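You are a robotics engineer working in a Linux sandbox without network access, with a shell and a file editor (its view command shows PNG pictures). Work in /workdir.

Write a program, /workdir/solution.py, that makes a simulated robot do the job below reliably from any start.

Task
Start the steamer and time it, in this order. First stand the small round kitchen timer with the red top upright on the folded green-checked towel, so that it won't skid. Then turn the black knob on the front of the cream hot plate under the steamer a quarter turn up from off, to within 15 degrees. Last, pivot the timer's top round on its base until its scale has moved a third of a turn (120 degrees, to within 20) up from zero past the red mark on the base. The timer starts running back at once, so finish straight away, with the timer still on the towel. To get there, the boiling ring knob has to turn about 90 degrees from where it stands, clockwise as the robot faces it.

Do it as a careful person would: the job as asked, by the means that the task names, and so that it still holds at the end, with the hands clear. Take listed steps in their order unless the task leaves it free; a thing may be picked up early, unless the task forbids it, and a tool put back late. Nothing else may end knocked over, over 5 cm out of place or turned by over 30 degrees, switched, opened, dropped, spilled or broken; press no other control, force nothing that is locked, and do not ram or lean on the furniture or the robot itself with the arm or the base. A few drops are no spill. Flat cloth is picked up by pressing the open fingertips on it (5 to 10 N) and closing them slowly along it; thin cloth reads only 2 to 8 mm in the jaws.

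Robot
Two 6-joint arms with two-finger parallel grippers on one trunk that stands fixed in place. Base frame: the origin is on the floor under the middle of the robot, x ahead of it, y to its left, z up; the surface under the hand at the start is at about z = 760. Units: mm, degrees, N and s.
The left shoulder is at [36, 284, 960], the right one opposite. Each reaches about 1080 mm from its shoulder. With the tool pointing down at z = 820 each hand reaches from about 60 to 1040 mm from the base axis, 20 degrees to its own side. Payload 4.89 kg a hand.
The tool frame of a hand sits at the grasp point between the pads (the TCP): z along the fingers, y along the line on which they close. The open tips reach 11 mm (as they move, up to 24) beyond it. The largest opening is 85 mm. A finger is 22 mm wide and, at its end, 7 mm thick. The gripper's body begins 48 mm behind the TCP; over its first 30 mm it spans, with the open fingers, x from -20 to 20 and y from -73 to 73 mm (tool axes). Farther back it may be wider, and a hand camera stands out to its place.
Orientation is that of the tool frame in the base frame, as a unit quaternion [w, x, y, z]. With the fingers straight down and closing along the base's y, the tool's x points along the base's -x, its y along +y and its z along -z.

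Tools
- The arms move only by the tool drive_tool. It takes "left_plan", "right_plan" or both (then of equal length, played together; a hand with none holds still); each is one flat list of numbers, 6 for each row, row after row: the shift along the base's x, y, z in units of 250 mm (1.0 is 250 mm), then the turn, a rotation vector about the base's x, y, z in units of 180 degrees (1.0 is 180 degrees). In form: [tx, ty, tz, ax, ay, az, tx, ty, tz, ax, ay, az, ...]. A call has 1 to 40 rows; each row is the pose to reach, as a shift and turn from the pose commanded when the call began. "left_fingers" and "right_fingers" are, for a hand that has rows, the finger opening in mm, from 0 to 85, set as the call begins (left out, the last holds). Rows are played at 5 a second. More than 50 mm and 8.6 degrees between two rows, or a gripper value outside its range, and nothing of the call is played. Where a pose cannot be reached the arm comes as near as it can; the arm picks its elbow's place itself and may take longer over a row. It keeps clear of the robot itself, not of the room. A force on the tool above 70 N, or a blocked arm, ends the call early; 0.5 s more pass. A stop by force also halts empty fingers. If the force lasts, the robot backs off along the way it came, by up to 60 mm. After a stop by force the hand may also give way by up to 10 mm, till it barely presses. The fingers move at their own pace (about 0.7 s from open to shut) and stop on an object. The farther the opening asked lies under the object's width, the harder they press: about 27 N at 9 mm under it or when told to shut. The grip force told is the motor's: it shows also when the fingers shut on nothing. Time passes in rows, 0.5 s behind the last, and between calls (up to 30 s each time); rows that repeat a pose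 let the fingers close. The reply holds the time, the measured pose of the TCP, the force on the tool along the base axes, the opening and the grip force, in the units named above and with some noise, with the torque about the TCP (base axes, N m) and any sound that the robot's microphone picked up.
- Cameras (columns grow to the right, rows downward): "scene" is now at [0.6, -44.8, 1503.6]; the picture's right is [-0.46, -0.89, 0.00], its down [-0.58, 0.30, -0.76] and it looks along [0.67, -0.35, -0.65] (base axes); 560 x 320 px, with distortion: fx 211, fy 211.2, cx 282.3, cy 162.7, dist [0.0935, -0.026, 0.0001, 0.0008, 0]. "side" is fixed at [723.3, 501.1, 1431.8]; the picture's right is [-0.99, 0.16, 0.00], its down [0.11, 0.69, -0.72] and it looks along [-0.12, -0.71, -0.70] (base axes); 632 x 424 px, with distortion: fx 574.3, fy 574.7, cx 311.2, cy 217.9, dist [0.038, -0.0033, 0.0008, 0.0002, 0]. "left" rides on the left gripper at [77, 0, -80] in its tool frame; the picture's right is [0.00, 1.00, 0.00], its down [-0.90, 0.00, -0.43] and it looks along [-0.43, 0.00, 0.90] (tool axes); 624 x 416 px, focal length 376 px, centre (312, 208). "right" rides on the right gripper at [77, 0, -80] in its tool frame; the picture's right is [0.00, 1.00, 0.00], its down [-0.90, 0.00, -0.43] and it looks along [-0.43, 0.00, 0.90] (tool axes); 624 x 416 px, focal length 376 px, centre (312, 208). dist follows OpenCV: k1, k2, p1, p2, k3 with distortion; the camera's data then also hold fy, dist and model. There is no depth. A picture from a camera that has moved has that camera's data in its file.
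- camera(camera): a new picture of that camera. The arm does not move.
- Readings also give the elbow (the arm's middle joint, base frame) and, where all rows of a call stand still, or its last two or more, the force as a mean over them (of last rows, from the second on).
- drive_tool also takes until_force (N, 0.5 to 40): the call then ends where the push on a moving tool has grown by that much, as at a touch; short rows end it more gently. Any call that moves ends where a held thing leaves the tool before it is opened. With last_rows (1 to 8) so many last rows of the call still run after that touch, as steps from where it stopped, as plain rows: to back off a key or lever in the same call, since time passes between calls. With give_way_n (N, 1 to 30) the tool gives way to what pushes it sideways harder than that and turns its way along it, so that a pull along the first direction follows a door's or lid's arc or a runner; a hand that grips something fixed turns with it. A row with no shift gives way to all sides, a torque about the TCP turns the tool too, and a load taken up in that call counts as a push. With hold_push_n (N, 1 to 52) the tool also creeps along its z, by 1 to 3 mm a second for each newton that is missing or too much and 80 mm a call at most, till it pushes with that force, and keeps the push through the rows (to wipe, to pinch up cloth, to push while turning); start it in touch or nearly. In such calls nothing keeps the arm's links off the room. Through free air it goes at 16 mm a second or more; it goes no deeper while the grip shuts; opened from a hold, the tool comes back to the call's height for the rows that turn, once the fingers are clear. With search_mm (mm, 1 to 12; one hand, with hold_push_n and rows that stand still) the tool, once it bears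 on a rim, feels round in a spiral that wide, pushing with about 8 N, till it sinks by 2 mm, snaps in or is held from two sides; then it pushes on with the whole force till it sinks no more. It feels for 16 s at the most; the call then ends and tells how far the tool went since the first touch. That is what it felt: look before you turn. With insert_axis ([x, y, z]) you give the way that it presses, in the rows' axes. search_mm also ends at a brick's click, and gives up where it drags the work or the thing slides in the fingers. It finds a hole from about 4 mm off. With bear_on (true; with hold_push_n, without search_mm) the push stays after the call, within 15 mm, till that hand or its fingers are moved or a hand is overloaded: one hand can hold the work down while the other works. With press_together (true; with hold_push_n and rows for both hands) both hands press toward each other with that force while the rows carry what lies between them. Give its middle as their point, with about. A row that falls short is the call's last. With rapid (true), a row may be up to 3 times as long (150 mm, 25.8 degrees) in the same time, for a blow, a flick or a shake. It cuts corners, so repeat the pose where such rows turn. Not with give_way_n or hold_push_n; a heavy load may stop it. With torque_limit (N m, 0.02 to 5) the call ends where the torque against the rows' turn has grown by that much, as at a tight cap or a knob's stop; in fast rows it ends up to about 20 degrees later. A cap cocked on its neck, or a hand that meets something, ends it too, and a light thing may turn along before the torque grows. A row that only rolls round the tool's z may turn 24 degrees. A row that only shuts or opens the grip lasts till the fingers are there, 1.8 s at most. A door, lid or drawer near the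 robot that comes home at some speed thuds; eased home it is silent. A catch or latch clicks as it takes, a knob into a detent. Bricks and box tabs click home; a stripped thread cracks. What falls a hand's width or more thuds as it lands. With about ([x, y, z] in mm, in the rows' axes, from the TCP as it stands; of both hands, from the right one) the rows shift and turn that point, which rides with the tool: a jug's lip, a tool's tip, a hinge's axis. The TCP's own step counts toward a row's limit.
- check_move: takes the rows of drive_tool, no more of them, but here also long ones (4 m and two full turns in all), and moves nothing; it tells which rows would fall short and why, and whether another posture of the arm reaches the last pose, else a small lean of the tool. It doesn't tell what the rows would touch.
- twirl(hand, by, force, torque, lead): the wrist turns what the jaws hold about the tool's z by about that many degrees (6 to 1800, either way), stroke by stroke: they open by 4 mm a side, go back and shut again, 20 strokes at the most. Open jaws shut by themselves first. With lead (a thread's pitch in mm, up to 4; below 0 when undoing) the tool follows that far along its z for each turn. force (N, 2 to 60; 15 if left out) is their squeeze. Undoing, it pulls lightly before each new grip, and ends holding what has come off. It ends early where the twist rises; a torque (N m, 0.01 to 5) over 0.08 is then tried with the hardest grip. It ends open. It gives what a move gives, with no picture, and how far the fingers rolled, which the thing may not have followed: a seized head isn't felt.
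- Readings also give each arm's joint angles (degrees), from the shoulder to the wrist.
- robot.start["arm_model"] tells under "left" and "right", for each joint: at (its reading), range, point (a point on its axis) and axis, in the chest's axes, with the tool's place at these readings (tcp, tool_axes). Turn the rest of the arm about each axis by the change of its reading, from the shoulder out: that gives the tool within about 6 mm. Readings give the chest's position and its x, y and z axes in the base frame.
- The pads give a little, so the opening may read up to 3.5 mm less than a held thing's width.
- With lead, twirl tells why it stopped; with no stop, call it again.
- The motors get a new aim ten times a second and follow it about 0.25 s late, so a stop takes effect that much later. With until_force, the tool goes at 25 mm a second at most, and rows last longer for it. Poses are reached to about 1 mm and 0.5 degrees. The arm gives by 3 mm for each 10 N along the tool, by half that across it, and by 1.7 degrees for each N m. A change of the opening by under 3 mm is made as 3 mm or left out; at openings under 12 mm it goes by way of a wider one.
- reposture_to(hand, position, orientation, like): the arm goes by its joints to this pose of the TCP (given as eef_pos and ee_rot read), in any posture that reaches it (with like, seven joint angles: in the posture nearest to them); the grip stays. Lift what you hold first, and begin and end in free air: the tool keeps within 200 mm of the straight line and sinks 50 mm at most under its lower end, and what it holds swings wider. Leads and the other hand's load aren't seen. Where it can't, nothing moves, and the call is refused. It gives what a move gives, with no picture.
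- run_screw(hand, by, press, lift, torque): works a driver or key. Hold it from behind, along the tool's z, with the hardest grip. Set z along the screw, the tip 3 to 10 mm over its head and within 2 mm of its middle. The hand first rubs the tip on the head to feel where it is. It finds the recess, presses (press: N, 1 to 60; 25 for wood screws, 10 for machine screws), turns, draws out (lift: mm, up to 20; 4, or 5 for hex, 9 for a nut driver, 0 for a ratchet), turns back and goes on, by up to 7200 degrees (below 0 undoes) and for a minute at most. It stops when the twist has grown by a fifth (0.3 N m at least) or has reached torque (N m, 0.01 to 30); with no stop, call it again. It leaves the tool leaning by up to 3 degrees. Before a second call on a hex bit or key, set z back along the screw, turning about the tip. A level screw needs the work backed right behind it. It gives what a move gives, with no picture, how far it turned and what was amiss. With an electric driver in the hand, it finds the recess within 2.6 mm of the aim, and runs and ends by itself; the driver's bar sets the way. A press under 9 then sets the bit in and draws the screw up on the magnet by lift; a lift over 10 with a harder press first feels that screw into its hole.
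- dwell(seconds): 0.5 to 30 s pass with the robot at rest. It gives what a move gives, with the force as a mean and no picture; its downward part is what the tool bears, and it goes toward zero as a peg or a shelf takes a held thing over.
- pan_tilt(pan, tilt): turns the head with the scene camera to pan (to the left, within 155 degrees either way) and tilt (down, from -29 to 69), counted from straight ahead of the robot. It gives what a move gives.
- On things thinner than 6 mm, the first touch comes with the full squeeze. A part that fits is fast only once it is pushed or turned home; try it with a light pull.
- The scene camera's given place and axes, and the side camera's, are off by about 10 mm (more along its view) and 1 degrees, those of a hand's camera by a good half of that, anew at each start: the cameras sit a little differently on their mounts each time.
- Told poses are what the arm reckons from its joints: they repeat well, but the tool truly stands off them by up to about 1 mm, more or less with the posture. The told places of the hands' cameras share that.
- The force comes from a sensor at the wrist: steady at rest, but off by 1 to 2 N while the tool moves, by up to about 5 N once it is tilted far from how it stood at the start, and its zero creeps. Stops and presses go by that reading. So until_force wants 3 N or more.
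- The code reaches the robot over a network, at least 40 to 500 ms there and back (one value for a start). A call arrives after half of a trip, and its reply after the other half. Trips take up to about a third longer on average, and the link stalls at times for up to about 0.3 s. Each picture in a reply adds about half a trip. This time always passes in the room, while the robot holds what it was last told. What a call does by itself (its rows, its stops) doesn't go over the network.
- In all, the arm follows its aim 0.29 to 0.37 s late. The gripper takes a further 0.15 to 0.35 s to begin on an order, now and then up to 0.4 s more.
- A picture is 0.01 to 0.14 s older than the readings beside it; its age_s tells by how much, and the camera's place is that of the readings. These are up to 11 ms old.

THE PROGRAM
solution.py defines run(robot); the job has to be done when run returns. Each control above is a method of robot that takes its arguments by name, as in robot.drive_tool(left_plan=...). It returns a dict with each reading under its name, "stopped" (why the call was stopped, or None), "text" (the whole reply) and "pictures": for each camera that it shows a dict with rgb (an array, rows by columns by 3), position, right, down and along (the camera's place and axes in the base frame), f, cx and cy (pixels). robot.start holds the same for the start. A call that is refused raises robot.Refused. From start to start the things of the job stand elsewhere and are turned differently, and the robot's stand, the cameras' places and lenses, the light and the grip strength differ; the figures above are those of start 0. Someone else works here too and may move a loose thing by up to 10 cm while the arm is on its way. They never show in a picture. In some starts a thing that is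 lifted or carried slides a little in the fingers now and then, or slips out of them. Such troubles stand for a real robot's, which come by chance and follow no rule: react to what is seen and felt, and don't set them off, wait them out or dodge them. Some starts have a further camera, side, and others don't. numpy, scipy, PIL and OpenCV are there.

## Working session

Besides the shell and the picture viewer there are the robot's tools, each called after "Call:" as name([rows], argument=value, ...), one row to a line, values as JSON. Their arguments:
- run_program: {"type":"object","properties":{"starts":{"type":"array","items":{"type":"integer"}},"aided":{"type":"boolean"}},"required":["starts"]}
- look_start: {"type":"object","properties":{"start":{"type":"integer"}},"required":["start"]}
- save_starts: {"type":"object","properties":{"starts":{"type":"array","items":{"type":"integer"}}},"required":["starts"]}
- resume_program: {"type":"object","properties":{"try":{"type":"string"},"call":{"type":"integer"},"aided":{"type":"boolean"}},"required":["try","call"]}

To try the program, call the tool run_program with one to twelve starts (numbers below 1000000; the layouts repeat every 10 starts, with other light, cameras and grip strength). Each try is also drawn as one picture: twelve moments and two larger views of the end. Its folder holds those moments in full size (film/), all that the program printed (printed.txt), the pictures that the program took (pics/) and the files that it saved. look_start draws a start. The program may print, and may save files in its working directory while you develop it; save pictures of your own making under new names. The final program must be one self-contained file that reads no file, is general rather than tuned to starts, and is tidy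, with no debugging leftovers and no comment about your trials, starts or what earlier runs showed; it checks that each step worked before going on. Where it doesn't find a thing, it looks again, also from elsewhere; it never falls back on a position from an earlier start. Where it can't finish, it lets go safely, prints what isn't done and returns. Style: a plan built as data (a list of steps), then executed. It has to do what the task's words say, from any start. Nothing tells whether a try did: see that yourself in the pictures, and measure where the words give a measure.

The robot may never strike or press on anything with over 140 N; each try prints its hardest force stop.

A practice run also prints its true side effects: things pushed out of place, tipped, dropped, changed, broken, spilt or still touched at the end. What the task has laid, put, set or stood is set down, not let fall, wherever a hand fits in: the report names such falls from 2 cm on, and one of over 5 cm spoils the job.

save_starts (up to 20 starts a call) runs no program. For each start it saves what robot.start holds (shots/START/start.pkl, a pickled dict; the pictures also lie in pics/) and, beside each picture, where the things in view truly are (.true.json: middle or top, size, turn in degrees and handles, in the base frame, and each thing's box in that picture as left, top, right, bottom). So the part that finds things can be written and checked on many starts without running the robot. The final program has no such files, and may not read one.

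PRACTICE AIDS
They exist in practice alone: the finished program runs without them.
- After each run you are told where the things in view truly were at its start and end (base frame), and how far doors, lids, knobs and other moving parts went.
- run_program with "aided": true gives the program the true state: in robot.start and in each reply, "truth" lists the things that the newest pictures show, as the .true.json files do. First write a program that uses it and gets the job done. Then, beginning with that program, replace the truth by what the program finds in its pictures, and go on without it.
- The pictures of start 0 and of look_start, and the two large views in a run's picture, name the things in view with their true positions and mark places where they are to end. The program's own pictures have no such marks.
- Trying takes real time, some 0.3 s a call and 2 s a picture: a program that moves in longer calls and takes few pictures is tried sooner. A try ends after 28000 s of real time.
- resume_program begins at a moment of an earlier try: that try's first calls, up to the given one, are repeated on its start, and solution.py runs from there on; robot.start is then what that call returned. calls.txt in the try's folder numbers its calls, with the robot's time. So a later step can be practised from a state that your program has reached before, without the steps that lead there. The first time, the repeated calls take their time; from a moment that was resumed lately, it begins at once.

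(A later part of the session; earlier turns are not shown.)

Call:
run_program(starts=[4100,4101,4102,4103,4104,4105,4106,4107,4108,4109,4111,4115])

```text
start 4100: the program ran to its end; ended at 147 s after 89 calls; force stops 0; side effects: none; picture: runs/021_start4100/film.png
truly, at the start (base frame, mm): kitchen timer middle [665.0, 81.0, 777.0], turned 26.0 degrees; folded tea towel middle [607.0, -107.0, 768.0], turned -96.0 degrees; boiling ring knob middle [870.0, -160.0, 805.0], turned to 0.0 degrees (shut 0.0, open 165.0); dial middle [665.0, 81.0, 808.0], turned to 0.0 degrees (shut 0.0, open 355.0); cheese bowl middle [785.0, 348.0, 794.0], turned -50.0 degrees; teaspoon middle [785.0, 215.0, 767.0], turned 7.0 degrees; dish cloth middle [794.0, -429.0, 774.0], its own corners [[708.0, -464.0, 761.0], [808.0, -326.0, 762.0], [894.0, -397.0, 761.0], [718.0, -528.0, 762.0]], 33% lying open
truly, at the end (base frame, mm): kitchen timer middle [606.0, -105.0, 794.0], turned 10.0 degrees; folded tea towel middle [607.0, -107.0, 768.0], turned -96.0 degrees; boiling ring knob middle [870.0, -160.0, 805.0], turned to 92.6 degrees (shut 0.0, open 165.0); dial middle [606.0, -105.0, 824.0], turned to 119.7 degrees (shut 0.0, open 355.0); dish cloth middle [794.0, -429.0, 774.0], its own corners [[708.0, -464.0, 761.0], [808.0, -326.0, 762.0], [894.0, -397.0, 761.0], [718.0, -528.0, 762.0]], 33% lying open; teaspoon middle [785.0, 215.0, 767.0], turned 7.0 degrees
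truly, parts that move: boiling ring knob turns from 0 (shut) to 165 (open) degrees: 0 at the start, 0 to 92.6 on the way, 92.6 at the end; dial turns from 0 (shut) to 355 (open) degrees: 0 at the start, 0 to 127 on the way, 119.7 at the end
The timer stands on the towel and runs, and the hot plate is on.

start 4101: the program ran to its end; ended at 139 s after 89 calls; force stops 0; side effects: none; picture: runs/021_start4101/film.png
truly, at the start (base frame, mm): kitchen timer middle [793.0, 84.0, 777.0], turned 118.0 degrees; folded tea towel middle [619.0, -186.0, 768.0], turned -156.0 degrees; boiling ring knob middle [920.0, -160.0, 805.0], turned to 0.0 degrees (shut 0.0, open 165.0); dial middle [793.0, 84.0, 808.0], turned to 0.0 degrees (shut 0.0, open 355.0); cheese bowl middle [835.0, 348.0, 794.0], turned -50.0 degrees; teaspoon middle [835.0, 215.0, 767.0], turned 7.0 degrees
truly, at the end (base frame, mm): kitchen timer middle [617.0, -188.0, 794.0], turned 94.0 degrees; folded tea towel middle [619.0, -186.0, 768.0], turned -156.0 degrees; boiling ring knob middle [920.0, -160.0, 805.0], turned to 89.9 degrees (shut 0.0, open 165.0); dial middle [617.0, -188.0, 824.0], turned to 123.9 degrees (shut 0.0, open 355.0); dish cloth middle [844.0, -429.0, 774.0], its own corners [[758.0, -464.0, 761.0], [858.0, -326.0, 762.0], [944.0, -397.0, 761.0], [768.0, -528.0, 762.0]], 33% lying open
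truly, parts that move: boiling ring knob turns from 0 (shut) to 165 (open) degrees: 0 at the start, 0 to 89.9 on the way, 89.9 at the end; dial turns from 0 (shut) to 355 (open) degrees: 0 at the start, 0 to 126.9 on the way, 123.9 at the end
The timer stands on the towel and runs, and the hot plate is on.

start 4102: the program ran to its end; ended at 157 s after 81 calls; force stops 0; side effects: none; picture: runs/021_start4102/film.png
truly, at the start (base frame, mm): kitchen timer middle [606.0, 111.0, 777.0], turned -83.0 degrees; folded tea towel middle [563.0, -151.0, 768.0], turned 124.0 degrees; boiling ring knob middle [870.0, -160.0, 805.0], turned to 0.0 degrees (shut 0.0, open 165.0); dial middle [606.0, 111.0, 808.0], turned to 0.0 degrees (shut 0.0, open 355.0); cheese bowl middle [785.0, 348.0, 794.0], turned -50.0 degrees; dish cloth middle [794.0, -429.0, 774.0], its own corners [[708.0, -464.0, 761.0], [808.0, -326.0, 762.0], [894.0, -397.0, 761.0], [718.0, -528.0, 762.0]], 33% lying open; teaspoon middle [785.0, 215.0, 767.0], turned 7.0 degrees; lower steamer tray middle [1060.0, -160.0, 1090.0], turned -90.0 degrees; fully topped muffin tin middle [952.0, 448.0, 776.0], turned 127.0 degrees
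truly, at the end (base frame, mm): kitchen timer middle [564.0, -153.0, 794.0], turned -104.0 degrees; folded tea towel middle [563.0, -151.0, 768.0], turned 124.0 degrees; boiling ring knob middle [870.0, -160.0, 805.0], turned to 89.8 degrees (shut 0.0, open 165.0); dial middle [564.0, -153.0, 824.0], turned to 122.7 degrees (shut 0.0, open 355.0); dish cloth middle [794.0, -429.0, 774.0], its own corners [[708.0, -464.0, 761.0], [808.0, -326.0, 762.0], [894.0, -397.0, 761.0], [718.0, -528.0, 762.0]], 33% lying open
truly, parts that move: boiling ring knob turns from 0 (shut) to 165 (open) degrees: 0 at the start, 0 to 89.8 on the way, 89.8 at the end; dial turns from 0 (shut) to 355 (open) degrees: 0 at the start, 0 to 126.6 on the way, 122.7 at the end
The timer stands on the towel and runs, and the hot plate is on.

start 4103: the program ran to its end; ended at 133 s after 77 calls; force stops 0; side effects: none; picture: runs/021_start4103/film.png
truly, at the start (base frame, mm): kitchen timer middle [709.0, 191.0, 777.0], turned -81.0 degrees; folded tea towel middle [617.0, 33.0, 768.0], turned 121.0 degrees; boiling ring knob middle [920.0, -160.0, 805.0], turned to 0.0 degrees (shut 0.0, open 165.0); dial middle [709.0, 191.0, 808.0], turned to 0.0 degrees (shut 0.0, open 355.0); dish cloth middle [844.0, -429.0, 774.0], its own corners [[758.0, -464.0, 761.0], [858.0, -326.0, 762.0], [944.0, -397.0, 761.0], [768.0, -528.0, 762.0]], 33% lying open; cheese bowl middle [835.0, 348.0, 794.0], turned -50.0 degrees; teaspoon middle [835.0, 215.0, 767.0], turned 7.0 degrees
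truly, at the end (base frame, mm): kitchen timer middle [619.0, 31.0, 794.0], turned -96.0 degrees; folded tea towel middle [617.0, 33.0, 768.0], turned 121.0 degrees; boiling ring knob middle [920.0, -160.0, 805.0], turned to 90.3 degrees (shut 0.0, open 165.0); dial middle [619.0, 31.0, 824.0], turned to 123.3 degrees (shut 0.0, open 355.0); teaspoon middle [835.0, 215.0, 767.0], turned 7.0 degrees; dish cloth middle [844.0, -429.0, 774.0], its own corners [[758.0, -464.0, 761.0], [858.0, -326.0, 762.0], [944.0, -397.0, 761.0], [768.0, -528.0, 762.0]], 33% lying open; cheese bowl middle [835.0, 348.0, 794.0], turned -50.0 degrees
truly, parts that move: boiling ring knob turns from 0 (shut) to 165 (open) degrees: 0 at the start, 0 to 90.3 on the way, 90.3 at the end; dial turns from 0 (shut) to 355 (open) degrees: 0 at the start, 0 to 126.4 on the way, 123.3 at the end
The timer stands on the towel and runs, and the hot plate is on.

start 4104: the program ran to its end; ended at 193 s after 112 calls; force stops 0; side effects: none; picture: runs/021_start4104/film.png
truly, at the start (base frame, mm): kitchen timer middle [614.0, 247.0, 777.0], turned -103.0 degrees; folded tea towel middle [598.0, -47.0, 768.0], turned -1.0 degrees; boiling ring knob middle [920.0, -160.0, 805.0], turned to 0.0 degrees (shut 0.0, open 165.0); dial middle [614.0, 247.0, 808.0], turned to 0.0 degrees (shut 0.0, open 355.0); dish cloth middle [844.0, -429.0, 774.0], its own corners [[758.0, -464.0, 761.0], [858.0, -326.0, 762.0], [944.0, -397.0, 761.0], [768.0, -528.0, 762.0]], 33% lying open; cheese bowl middle [835.0, 348.0, 794.0], turned -50.0 degrees; teaspoon middle [835.0, 215.0, 767.0], turned 7.0 degrees
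truly, at the end (base frame, mm): kitchen timer middle [595.0, -44.0, 794.0], turned -126.0 degrees; folded tea towel middle [598.0, -47.0, 768.0], turned -1.0 degrees; boiling ring knob middle [920.0, -160.0, 805.0], turned to 90.4 degrees (shut 0.0, open 165.0); dial middle [595.0, -44.0, 824.0], turned to 122.9 degrees (shut 0.0, open 355.0); dish cloth middle [844.0, -429.0, 774.0], its own corners [[758.0, -464.0, 761.0], [858.0, -326.0, 762.0], [944.0, -397.0, 761.0], [768.0, -528.0, 762.0]], 33% lying open; teaspoon middle [835.0, 215.0, 767.0], turned 7.0 degrees
truly, parts that move: boiling ring knob turns from 0 (shut) to 165 (open) degrees: 0 at the start, 0 to 90.4 on the way, 90.4 at the end; dial turns from 0 (shut) to 355 (open) degrees: 0 at the start, 0 to 126.4 on the way, 122.9 at the end
Trying to stand the timer upright on the towel: the timer slipped out of the fingers.
The timer stands on the towel and runs, and the hot plate is on.

start 4105: the program ran to its end; ended at 166 s after 108 calls; force stops 0; side effects: none; picture: runs/021_start4105/film.png
truly, at the start (base frame, mm): kitchen timer middle [979.0, 148.0, 777.0], turned 180.0 degrees; folded tea towel middle [668.0, 60.0, 768.0], turned 69.0 degrees; boiling ring knob middle [970.0, -160.0, 805.0], turned to 0.0 degrees (shut 0.0, open 165.0); dial middle [979.0, 148.0, 808.0], turned to 0.0 degrees (shut 0.0, open 355.0); dish cloth middle [894.0, -430.0, 774.0], its own corners [[808.0, -464.0, 761.0], [908.0, -326.0, 762.0], [994.0, -397.0, 761.0], [818.0, -528.0, 762.0]], 33% lying open; cheese bowl middle [885.0, 348.0, 794.0], turned -50.0 degrees; teaspoon middle [885.0, 215.0, 767.0], turned 7.0 degrees
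truly, at the end (base frame, mm): kitchen timer middle [669.0, 59.0, 794.0], turned -164.0 degrees; folded tea towel middle [668.0, 60.0, 768.0], turned 69.0 degrees; boiling ring knob middle [970.0, -160.0, 805.0], turned to 89.7 degrees (shut 0.0, open 165.0); dial middle [669.0, 59.0, 824.0], turned to 123.0 degrees (shut 0.0, open 355.0); teaspoon middle [885.0, 215.0, 767.0], turned 7.0 degrees; cheese bowl middle [885.0, 348.0, 794.0], turned -50.0 degrees; dish cloth middle [894.0, -430.0, 774.0], its own corners [[808.0, -464.0, 761.0], [908.0, -326.0, 762.0], [994.0, -397.0, 761.0], [818.0, -528.0, 762.0]], 33% lying open
truly, parts that move: boiling ring knob turns from 0 (shut) to 165 (open) degrees: 0 at the start, 0 to 89.7 on the way, 89.7 at the end; dial turns from 0 (shut) to 355 (open) degrees: 0 at the start, 0 to 125.9 on the way, 123 at the end
Trying to stand the timer upright on the towel: the timer slipped out of the fingers.
The timer stands on the towel and runs, and the hot plate is on.

start 4106: the program ran to its end; ended at 157 s after 95 calls; force stops 0; side effects: none; picture: runs/021_start4106/film.png
truly, at the start (base frame, mm): kitchen timer middle [701.0, 159.0, 777.0], turned 45.0 degrees; folded tea towel middle [651.0, -56.0, 768.0], turned 13.0 degrees; boiling ring knob middle [970.0, -160.0, 805.0], turned to 0.0 degrees (shut 0.0, open 165.0); dial middle [701.0, 159.0, 808.0], turned to 0.0 degrees (shut 0.0, open 355.0); dish cloth middle [894.0, -430.0, 774.0], its own corners [[808.0, -464.0, 761.0], [908.0, -326.0, 762.0], [994.0, -397.0, 761.0], [818.0, -528.0, 762.0]], 33% lying open
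truly, at the end (base frame, mm): kitchen timer middle [653.0, -57.0, 794.0], turned 26.0 degrees; folded tea towel middle [651.0, -56.0, 768.0], turned 13.0 degrees; boiling ring knob middle [970.0, -160.0, 805.0], turned to 90.1 degrees (shut 0.0, open 165.0); dial middle [653.0, -57.0, 824.0], turned to 117.5 degrees (shut 0.0, open 355.0); dish cloth middle [894.0, -430.0, 774.0], its own corners [[808.0, -464.0, 761.0], [908.0, -326.0, 762.0], [994.0, -397.0, 761.0], [818.0, -528.0, 762.0]], 33% lying open; teaspoon middle [885.0, 215.0, 767.0], turned 7.0 degrees
truly, parts that move: boiling ring knob turns from 0 (shut) to 165 (open) degrees: 0 at the start, 0 to 90.1 on the way, 90.1 at the end; dial turns from 0 (shut) to 355 (open) degrees: 0 at the start, 0 to 125.1 on the way, 117.5 at the end
The timer stands on the towel and runs, and the hot plate is on.

start 4107: the program ran to its end; ended at 140 s after 87 calls; force stops 0; side effects: none; picture: runs/021_start4107/film.png
truly, at the start (base frame, mm): kitchen timer middle [799.0, 120.0, 777.0], turned 68.0 degrees; folded tea towel middle [676.0, -74.0, 768.0], turned 54.0 degrees; boiling ring knob middle [870.0, -160.0, 805.0], turned to 0.0 degrees (shut 0.0, open 165.0); dial middle [799.0, 120.0, 808.0], turned to 0.0 degrees (shut 0.0, open 355.0); dish cloth middle [794.0, -429.0, 774.0], its own corners [[708.0, -464.0, 761.0], [808.0, -326.0, 762.0], [894.0, -397.0, 761.0], [718.0, -528.0, 762.0]], 33% lying open; cheese bowl middle [785.0, 348.0, 794.0], turned -50.0 degrees; teaspoon middle [785.0, 215.0, 767.0], turned 7.0 degrees; lower steamer tray middle [1060.0, -160.0, 1090.0], turned -90.0 degrees; steamer pot middle [1060.0, -160.0, 961.0], turned -90.0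 degrees
truly, at the end (base frame, mm): kitchen timer middle [681.0, -73.0, 794.0], turned 35.0 degrees; folded tea towel middle [676.0, -74.0, 768.0], turned 54.0 degrees; boiling ring knob middle [870.0, -160.0, 805.0], turned to 90.4 degrees (shut 0.0, open 165.0); dial middle [681.0, -73.0, 824.0], turned to 120.2 degrees (shut 0.0, open 355.0); dish cloth middle [794.0, -429.0, 774.0], its own corners [[708.0, -464.0, 761.0], [808.0, -326.0, 762.0], [894.0, -397.0, 761.0], [718.0, -528.0, 762.0]], 33% lying open; teaspoon middle [785.0, 215.0, 767.0], turned 7.0 degrees; steamer pot middle [1060.0, -160.0, 961.0], turned -90.0 degrees; lower steamer tray middle [1060.0, -160.0, 1090.0], turned -90.0 degrees; boiling ring middle [1060.0, -160.0, 809.0], turned -90.0 degrees
truly, parts that move: boiling ring knob turns from 0 (shut) to 165 (open) degrees: 0 at the start, 0 to 90.4 on the way, 90.4 at the end; dial turns from 0 (shut) to 355 (open) degrees: 0 at the start, 0 to 123.2 on the way, 120.2 at the end
The timer stands on the towel and runs, and the hot plate is on.

start 4108: the program ran to its end; ended at 133 s after 85 calls; force stops 0; side effects: none; picture: runs/021_start4108/film.png
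truly, at the start (base frame, mm): kitchen timer middle [817.0, -65.0, 777.0], turned -68.0 degrees; folded tea towel middle [645.0, -126.0, 768.0], turned 120.0 degrees; boiling ring knob middle [920.0, -160.0, 805.0], turned to 0.0 degrees (shut 0.0, open 165.0); dial middle [817.0, -65.0, 808.0], turned to 0.0 degrees (shut 0.0, open 355.0); teaspoon middle [835.0, 215.0, 767.0], turned 7.0 degrees; dish cloth middle [844.0, -429.0, 774.0], its own corners [[758.0, -463.0, 761.0], [858.0, -326.0, 762.0], [944.0, -396.0, 761.0], [769.0, -528.0, 762.0]], 33% lying open
truly, at the end (base frame, mm): kitchen timer middle [643.0, -127.0, 794.0], turned -80.0 degrees; folded tea towel middle [645.0, -126.0, 768.0], turned 120.0 degrees; boiling ring knob middle [920.0, -160.0, 805.0], turned to 90.1 degrees (shut 0.0, open 165.0); dial middle [643.0, -127.0, 824.0], turned to 120.9 degrees (shut 0.0, open 355.0); dish cloth middle [844.0, -429.0, 774.0], its own corners [[758.0, -463.0, 761.0], [858.0, -326.0, 762.0], [944.0, -396.0, 761.0], [769.0, -528.0, 762.0]], 33% lying open; teaspoon middle [835.0, 215.0, 767.0], turned 7.0 degrees
truly, parts that move: boiling ring knob turns from 0 (shut) to 165 (open) degrees: 0 at the start, 0 to 90.1 on the way, 90.1 at the end; dial turns from 0 (shut) to 355 (open) degrees: 0 at the start, 0 to 124.1 on the way, 120.9 at the end
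The timer stands on the towel and runs, and the hot plate is on.

start 4109: the program ran to its end; ended at 133 s after 85 calls; force stops 0; side effects: none; picture: runs/021_start4109/film.png
truly, at the start (base frame, mm): kitchen timer middle [625.0, 199.0, 777.0], turned 129.0 degrees; folded tea towel middle [579.0, -50.0, 768.0], turned 103.0 degrees; boiling ring knob middle [870.0, -160.0, 805.0], turned to 0.0 degrees (shut 0.0, open 165.0); dial middle [625.0, 199.0, 808.0], turned to 0.0 degrees (shut 0.0, open 355.0); dish cloth middle [794.0, -429.0, 774.0], its own corners [[708.0, -464.0, 761.0], [808.0, -326.0, 762.0], [894.0, -397.0, 761.0], [718.0, -528.0, 762.0]], 33% lying open; cheese bowl middle [785.0, 348.0, 794.0], turned -50.0 degrees; teaspoon middle [785.0, 215.0, 767.0], turned 7.0 degrees; lower steamer tray middle [1060.0, -160.0, 1090.0], turned -90.0 degrees; steamer pot middle [1060.0, -160.0, 961.0], turned -90.0 degrees; steamer lid middle [1060.0, -160.0, 1224.0], turned -90.0 degrees
truly, at the end (base frame, mm): kitchen timer middle [579.0, -48.0, 794.0], turned 106.0 degrees; folded tea towel middle [579.0, -50.0, 768.0], turned 103.0 degrees; boiling ring knob middle [870.0, -160.0, 805.0], turned to 90.2 degrees (shut 0.0, open 165.0); dial middle [579.0, -48.0, 824.0], turned to 123.9 degrees (shut 0.0, open 355.0); dish cloth middle [794.0, -429.0, 774.0], its own corners [[708.0, -464.0, 761.0], [808.0, -326.0, 762.0], [894.0, -397.0, 761.0], [718.0, -528.0, 762.0]], 33% lying open; teaspoon middle [785.0, 215.0, 767.0], turned 7.0 degrees
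truly, parts that move: boiling ring knob turns from 0 (shut) to 165 (open) degrees: 0 at the start, 0 to 90.2 on the way, 90.2 at the end; dial turns from 0 (shut) to 355 (open) degrees: 0 at the start, 0 to 126.8 on the way, 123.9 at the end
The timer stands on the towel and runs, and the hot plate is on.

start 4111: the program ran to its end; ended at 139 s after 89 calls; force stops 0; side effects: none; picture: runs/021_start4111/film.png
truly, at the start (base frame, mm): kitchen timer middle [793.0, 84.0, 777.0], turned 118.0 degrees; folded tea towel middle [619.0, -186.0, 768.0], turned -156.0 degrees; boiling ring knob middle [920.0, -160.0, 805.0], turned to 0.0 degrees (shut 0.0, open 165.0); dial middle [793.0, 84.0, 808.0], turned to 0.0 degrees (shut 0.0, open 355.0); cheese bowl middle [835.0, 348.0, 794.0], turned -50.0 degrees; teaspoon middle [835.0, 215.0, 767.0], turned 7.0 degrees; dish cloth middle [844.0, -429.0, 774.0], its own corners [[758.0, -464.0, 761.0], [858.0, -326.0, 762.0], [944.0, -397.0, 761.0], [768.0, -528.0, 762.0]], 33% lying open
truly, at the end (base frame, mm): kitchen timer middle [621.0, -188.0, 794.0], turned 95.0 degrees; folded tea towel middle [619.0, -186.0, 768.0], turned -156.0 degrees; boiling ring knob middle [920.0, -160.0, 805.0], turned to 89.9 degrees (shut 0.0, open 165.0); dial middle [621.0, -188.0, 824.0], turned to 124.1 degrees (shut 0.0, open 355.0); dish cloth middle [844.0, -429.0, 774.0], its own corners [[758.0, -464.0, 761.0], [858.0, -326.0, 762.0], [944.0, -397.0, 761.0], [768.0, -528.0, 762.0]], 33% lying open
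truly, parts that move: boiling ring knob turns from 0 (shut) to 165 (open) degrees: 0 at the start, 0 to 89.9 on the way, 89.9 at the end; dial turns from 0 (shut) to 355 (open) degrees: 0 at the start, 0 to 127 on the way, 124.1 at the end
The timer stands on the towel and runs, and the hot plate is on.

start 4115: the program ran to its end; ended at 172 s after 116 calls; force stops 0; side effects: none; picture: runs/021_start4115/film.png
truly, at the start (base frame, mm): kitchen timer middle [979.0, 148.0, 777.0], turned 180.0 degrees; folded tea towel middle [668.0, 60.0, 768.0], turned 69.0 degrees; boiling ring knob middle [970.0, -160.0, 805.0], turned to 0.0 degrees (shut 0.0, open 165.0); dial middle [979.0, 148.0, 808.0], turned to 0.0 degrees (shut 0.0, open 355.0); cheese bowl middle [885.0, 348.0, 794.0], turned -50.0 degrees; teaspoon middle [885.0, 215.0, 767.0], turned 7.0 degrees; dish cloth middle [894.0, -430.0, 774.0], its own corners [[808.0, -464.0, 761.0], [908.0, -326.0, 762.0], [994.0, -397.0, 761.0], [818.0, -528.0, 762.0]], 33% lying open
truly, at the end (base frame, mm): kitchen timer middle [670.0, 61.0, 794.0], turned 140.0 degrees; folded tea towel middle [667.0, 60.0, 768.0], turned 69.0 degrees; boiling ring knob middle [970.0, -160.0, 805.0], turned to 90.1 degrees (shut 0.0, open 165.0); dial middle [670.0, 61.0, 824.0], turned to 124.8 degrees (shut 0.0, open 355.0); teaspoon middle [885.0, 215.0, 767.0], turned 7.0 degrees; cheese bowl middle [885.0, 348.0, 794.0], turned -50.0 degrees; dish cloth middle [894.0, -430.0, 774.0], its own corners [[808.0, -464.0, 761.0], [908.0, -326.0, 762.0], [994.0, -397.0, 761.0], [818.0, -528.0, 762.0]], 33% lying open
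truly, parts that move: boiling ring knob turns from 0 (shut) to 165 (open) degrees: 0 at the start, 0 to 90.1 on the way, 90.1 at the end; dial turns from 0 (shut) to 355 (open) degrees: 0 at the start, 0 to 127.5 on the way, 124.8 at the end
Trying to stand the timer upright on the towel: the timer slipped out of the fingers.
The timer stands on the towel and runs, and the hot plate is on.
```

View /workdir/runs/021_start4115/film.png

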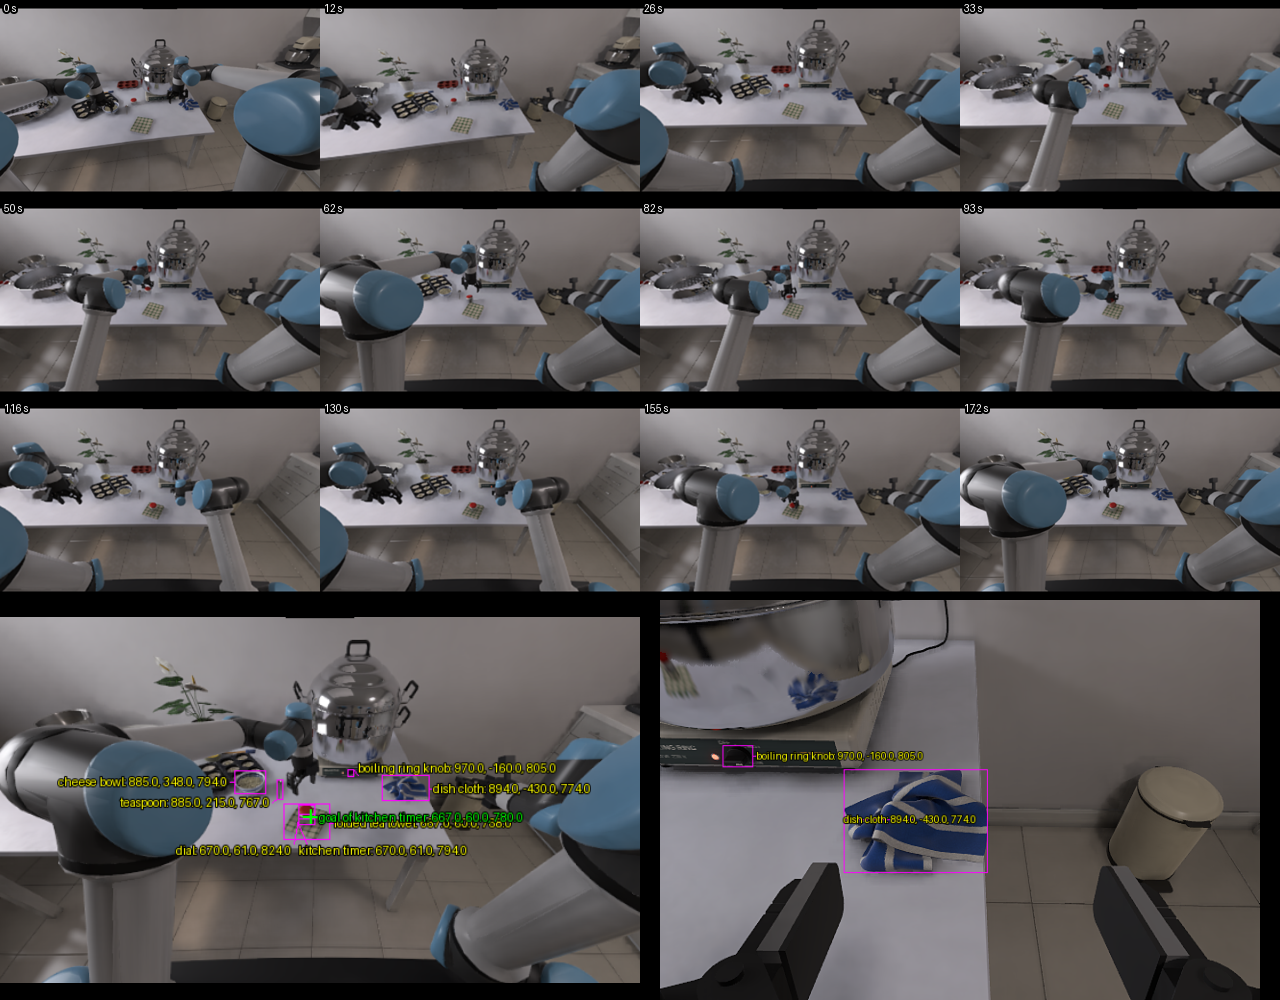

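```bash
cd /workdir && cp main.py dev/main_v3_12of12.py && cmp solution.py runs/021_start4115/solution.py && echo same && grep -n "^import\|^from" solution.py && grep -c "open(\|truth\|pickle" solution.py; grep -n "print(" solution.py; sed -n '/^# -* the plan/,$p' solution.py
```

```text
same
5:from collections import namedtuple
6:from itertools import product
8:import cv2
9:import numpy as np
10:from scipy.ndimage import minimum_filter1d
11:from scipy.optimize import least_squares
12:from scipy.spatial.transform import Rotation
0
1187:    print(f"Trying to {step.aim}: {reason}.")
1191:        print(f"Backing off: {trouble}.")
1199:            print("Not done: " + "; ".join(left.aim for left in PLAN[number:]) + ".")
1201:    print("The timer stands on the towel and runs, and the hot plate is on.")
# ---------------------------------------------------------------- the plan

Step = namedtuple("Step", "aim action check tries")

PLAN = [
    Step("find the hot plate", Job.survey, Job.plate_is_found, 2),
    Step("stand the timer upright on the towel", Job.stand_timer, Job.timer_is_on_towel, 7),
    Step("turn the knob a quarter turn up from off", Job.turn_knob, Job.knob_is_set, 3),
    Step("wind the timer a third of a turn", Job.wind_timer, Job.timer_is_wound, 4),
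]


def attempt(job, step):
    """Do a step and check it; after any trouble, let go and withdraw."""
    try:
        step.action(job)
        if step.check(job):
            return True
        reason = "the check failed"
    except (Trouble, ValueError, job.robot.Refused) as trouble:
        reason = trouble
    print(f"Trying to {step.aim}: {reason}.")
    try:
        job.back_off()
    except (Trouble, job.robot.Refused) as trouble:
        print(f"Backing off: {trouble}.")
    return False


def run(robot):
    job = Job(robot)
    for number, step in enumerate(PLAN):
        if not any(attempt(job, step) for _ in range(step.tries)):
            print("Not done: " + "; ".join(left.aim for left in PLAN[number:]) + ".")
            return
    print("The timer stands on the towel and runs, and the hot plate is on.")
```

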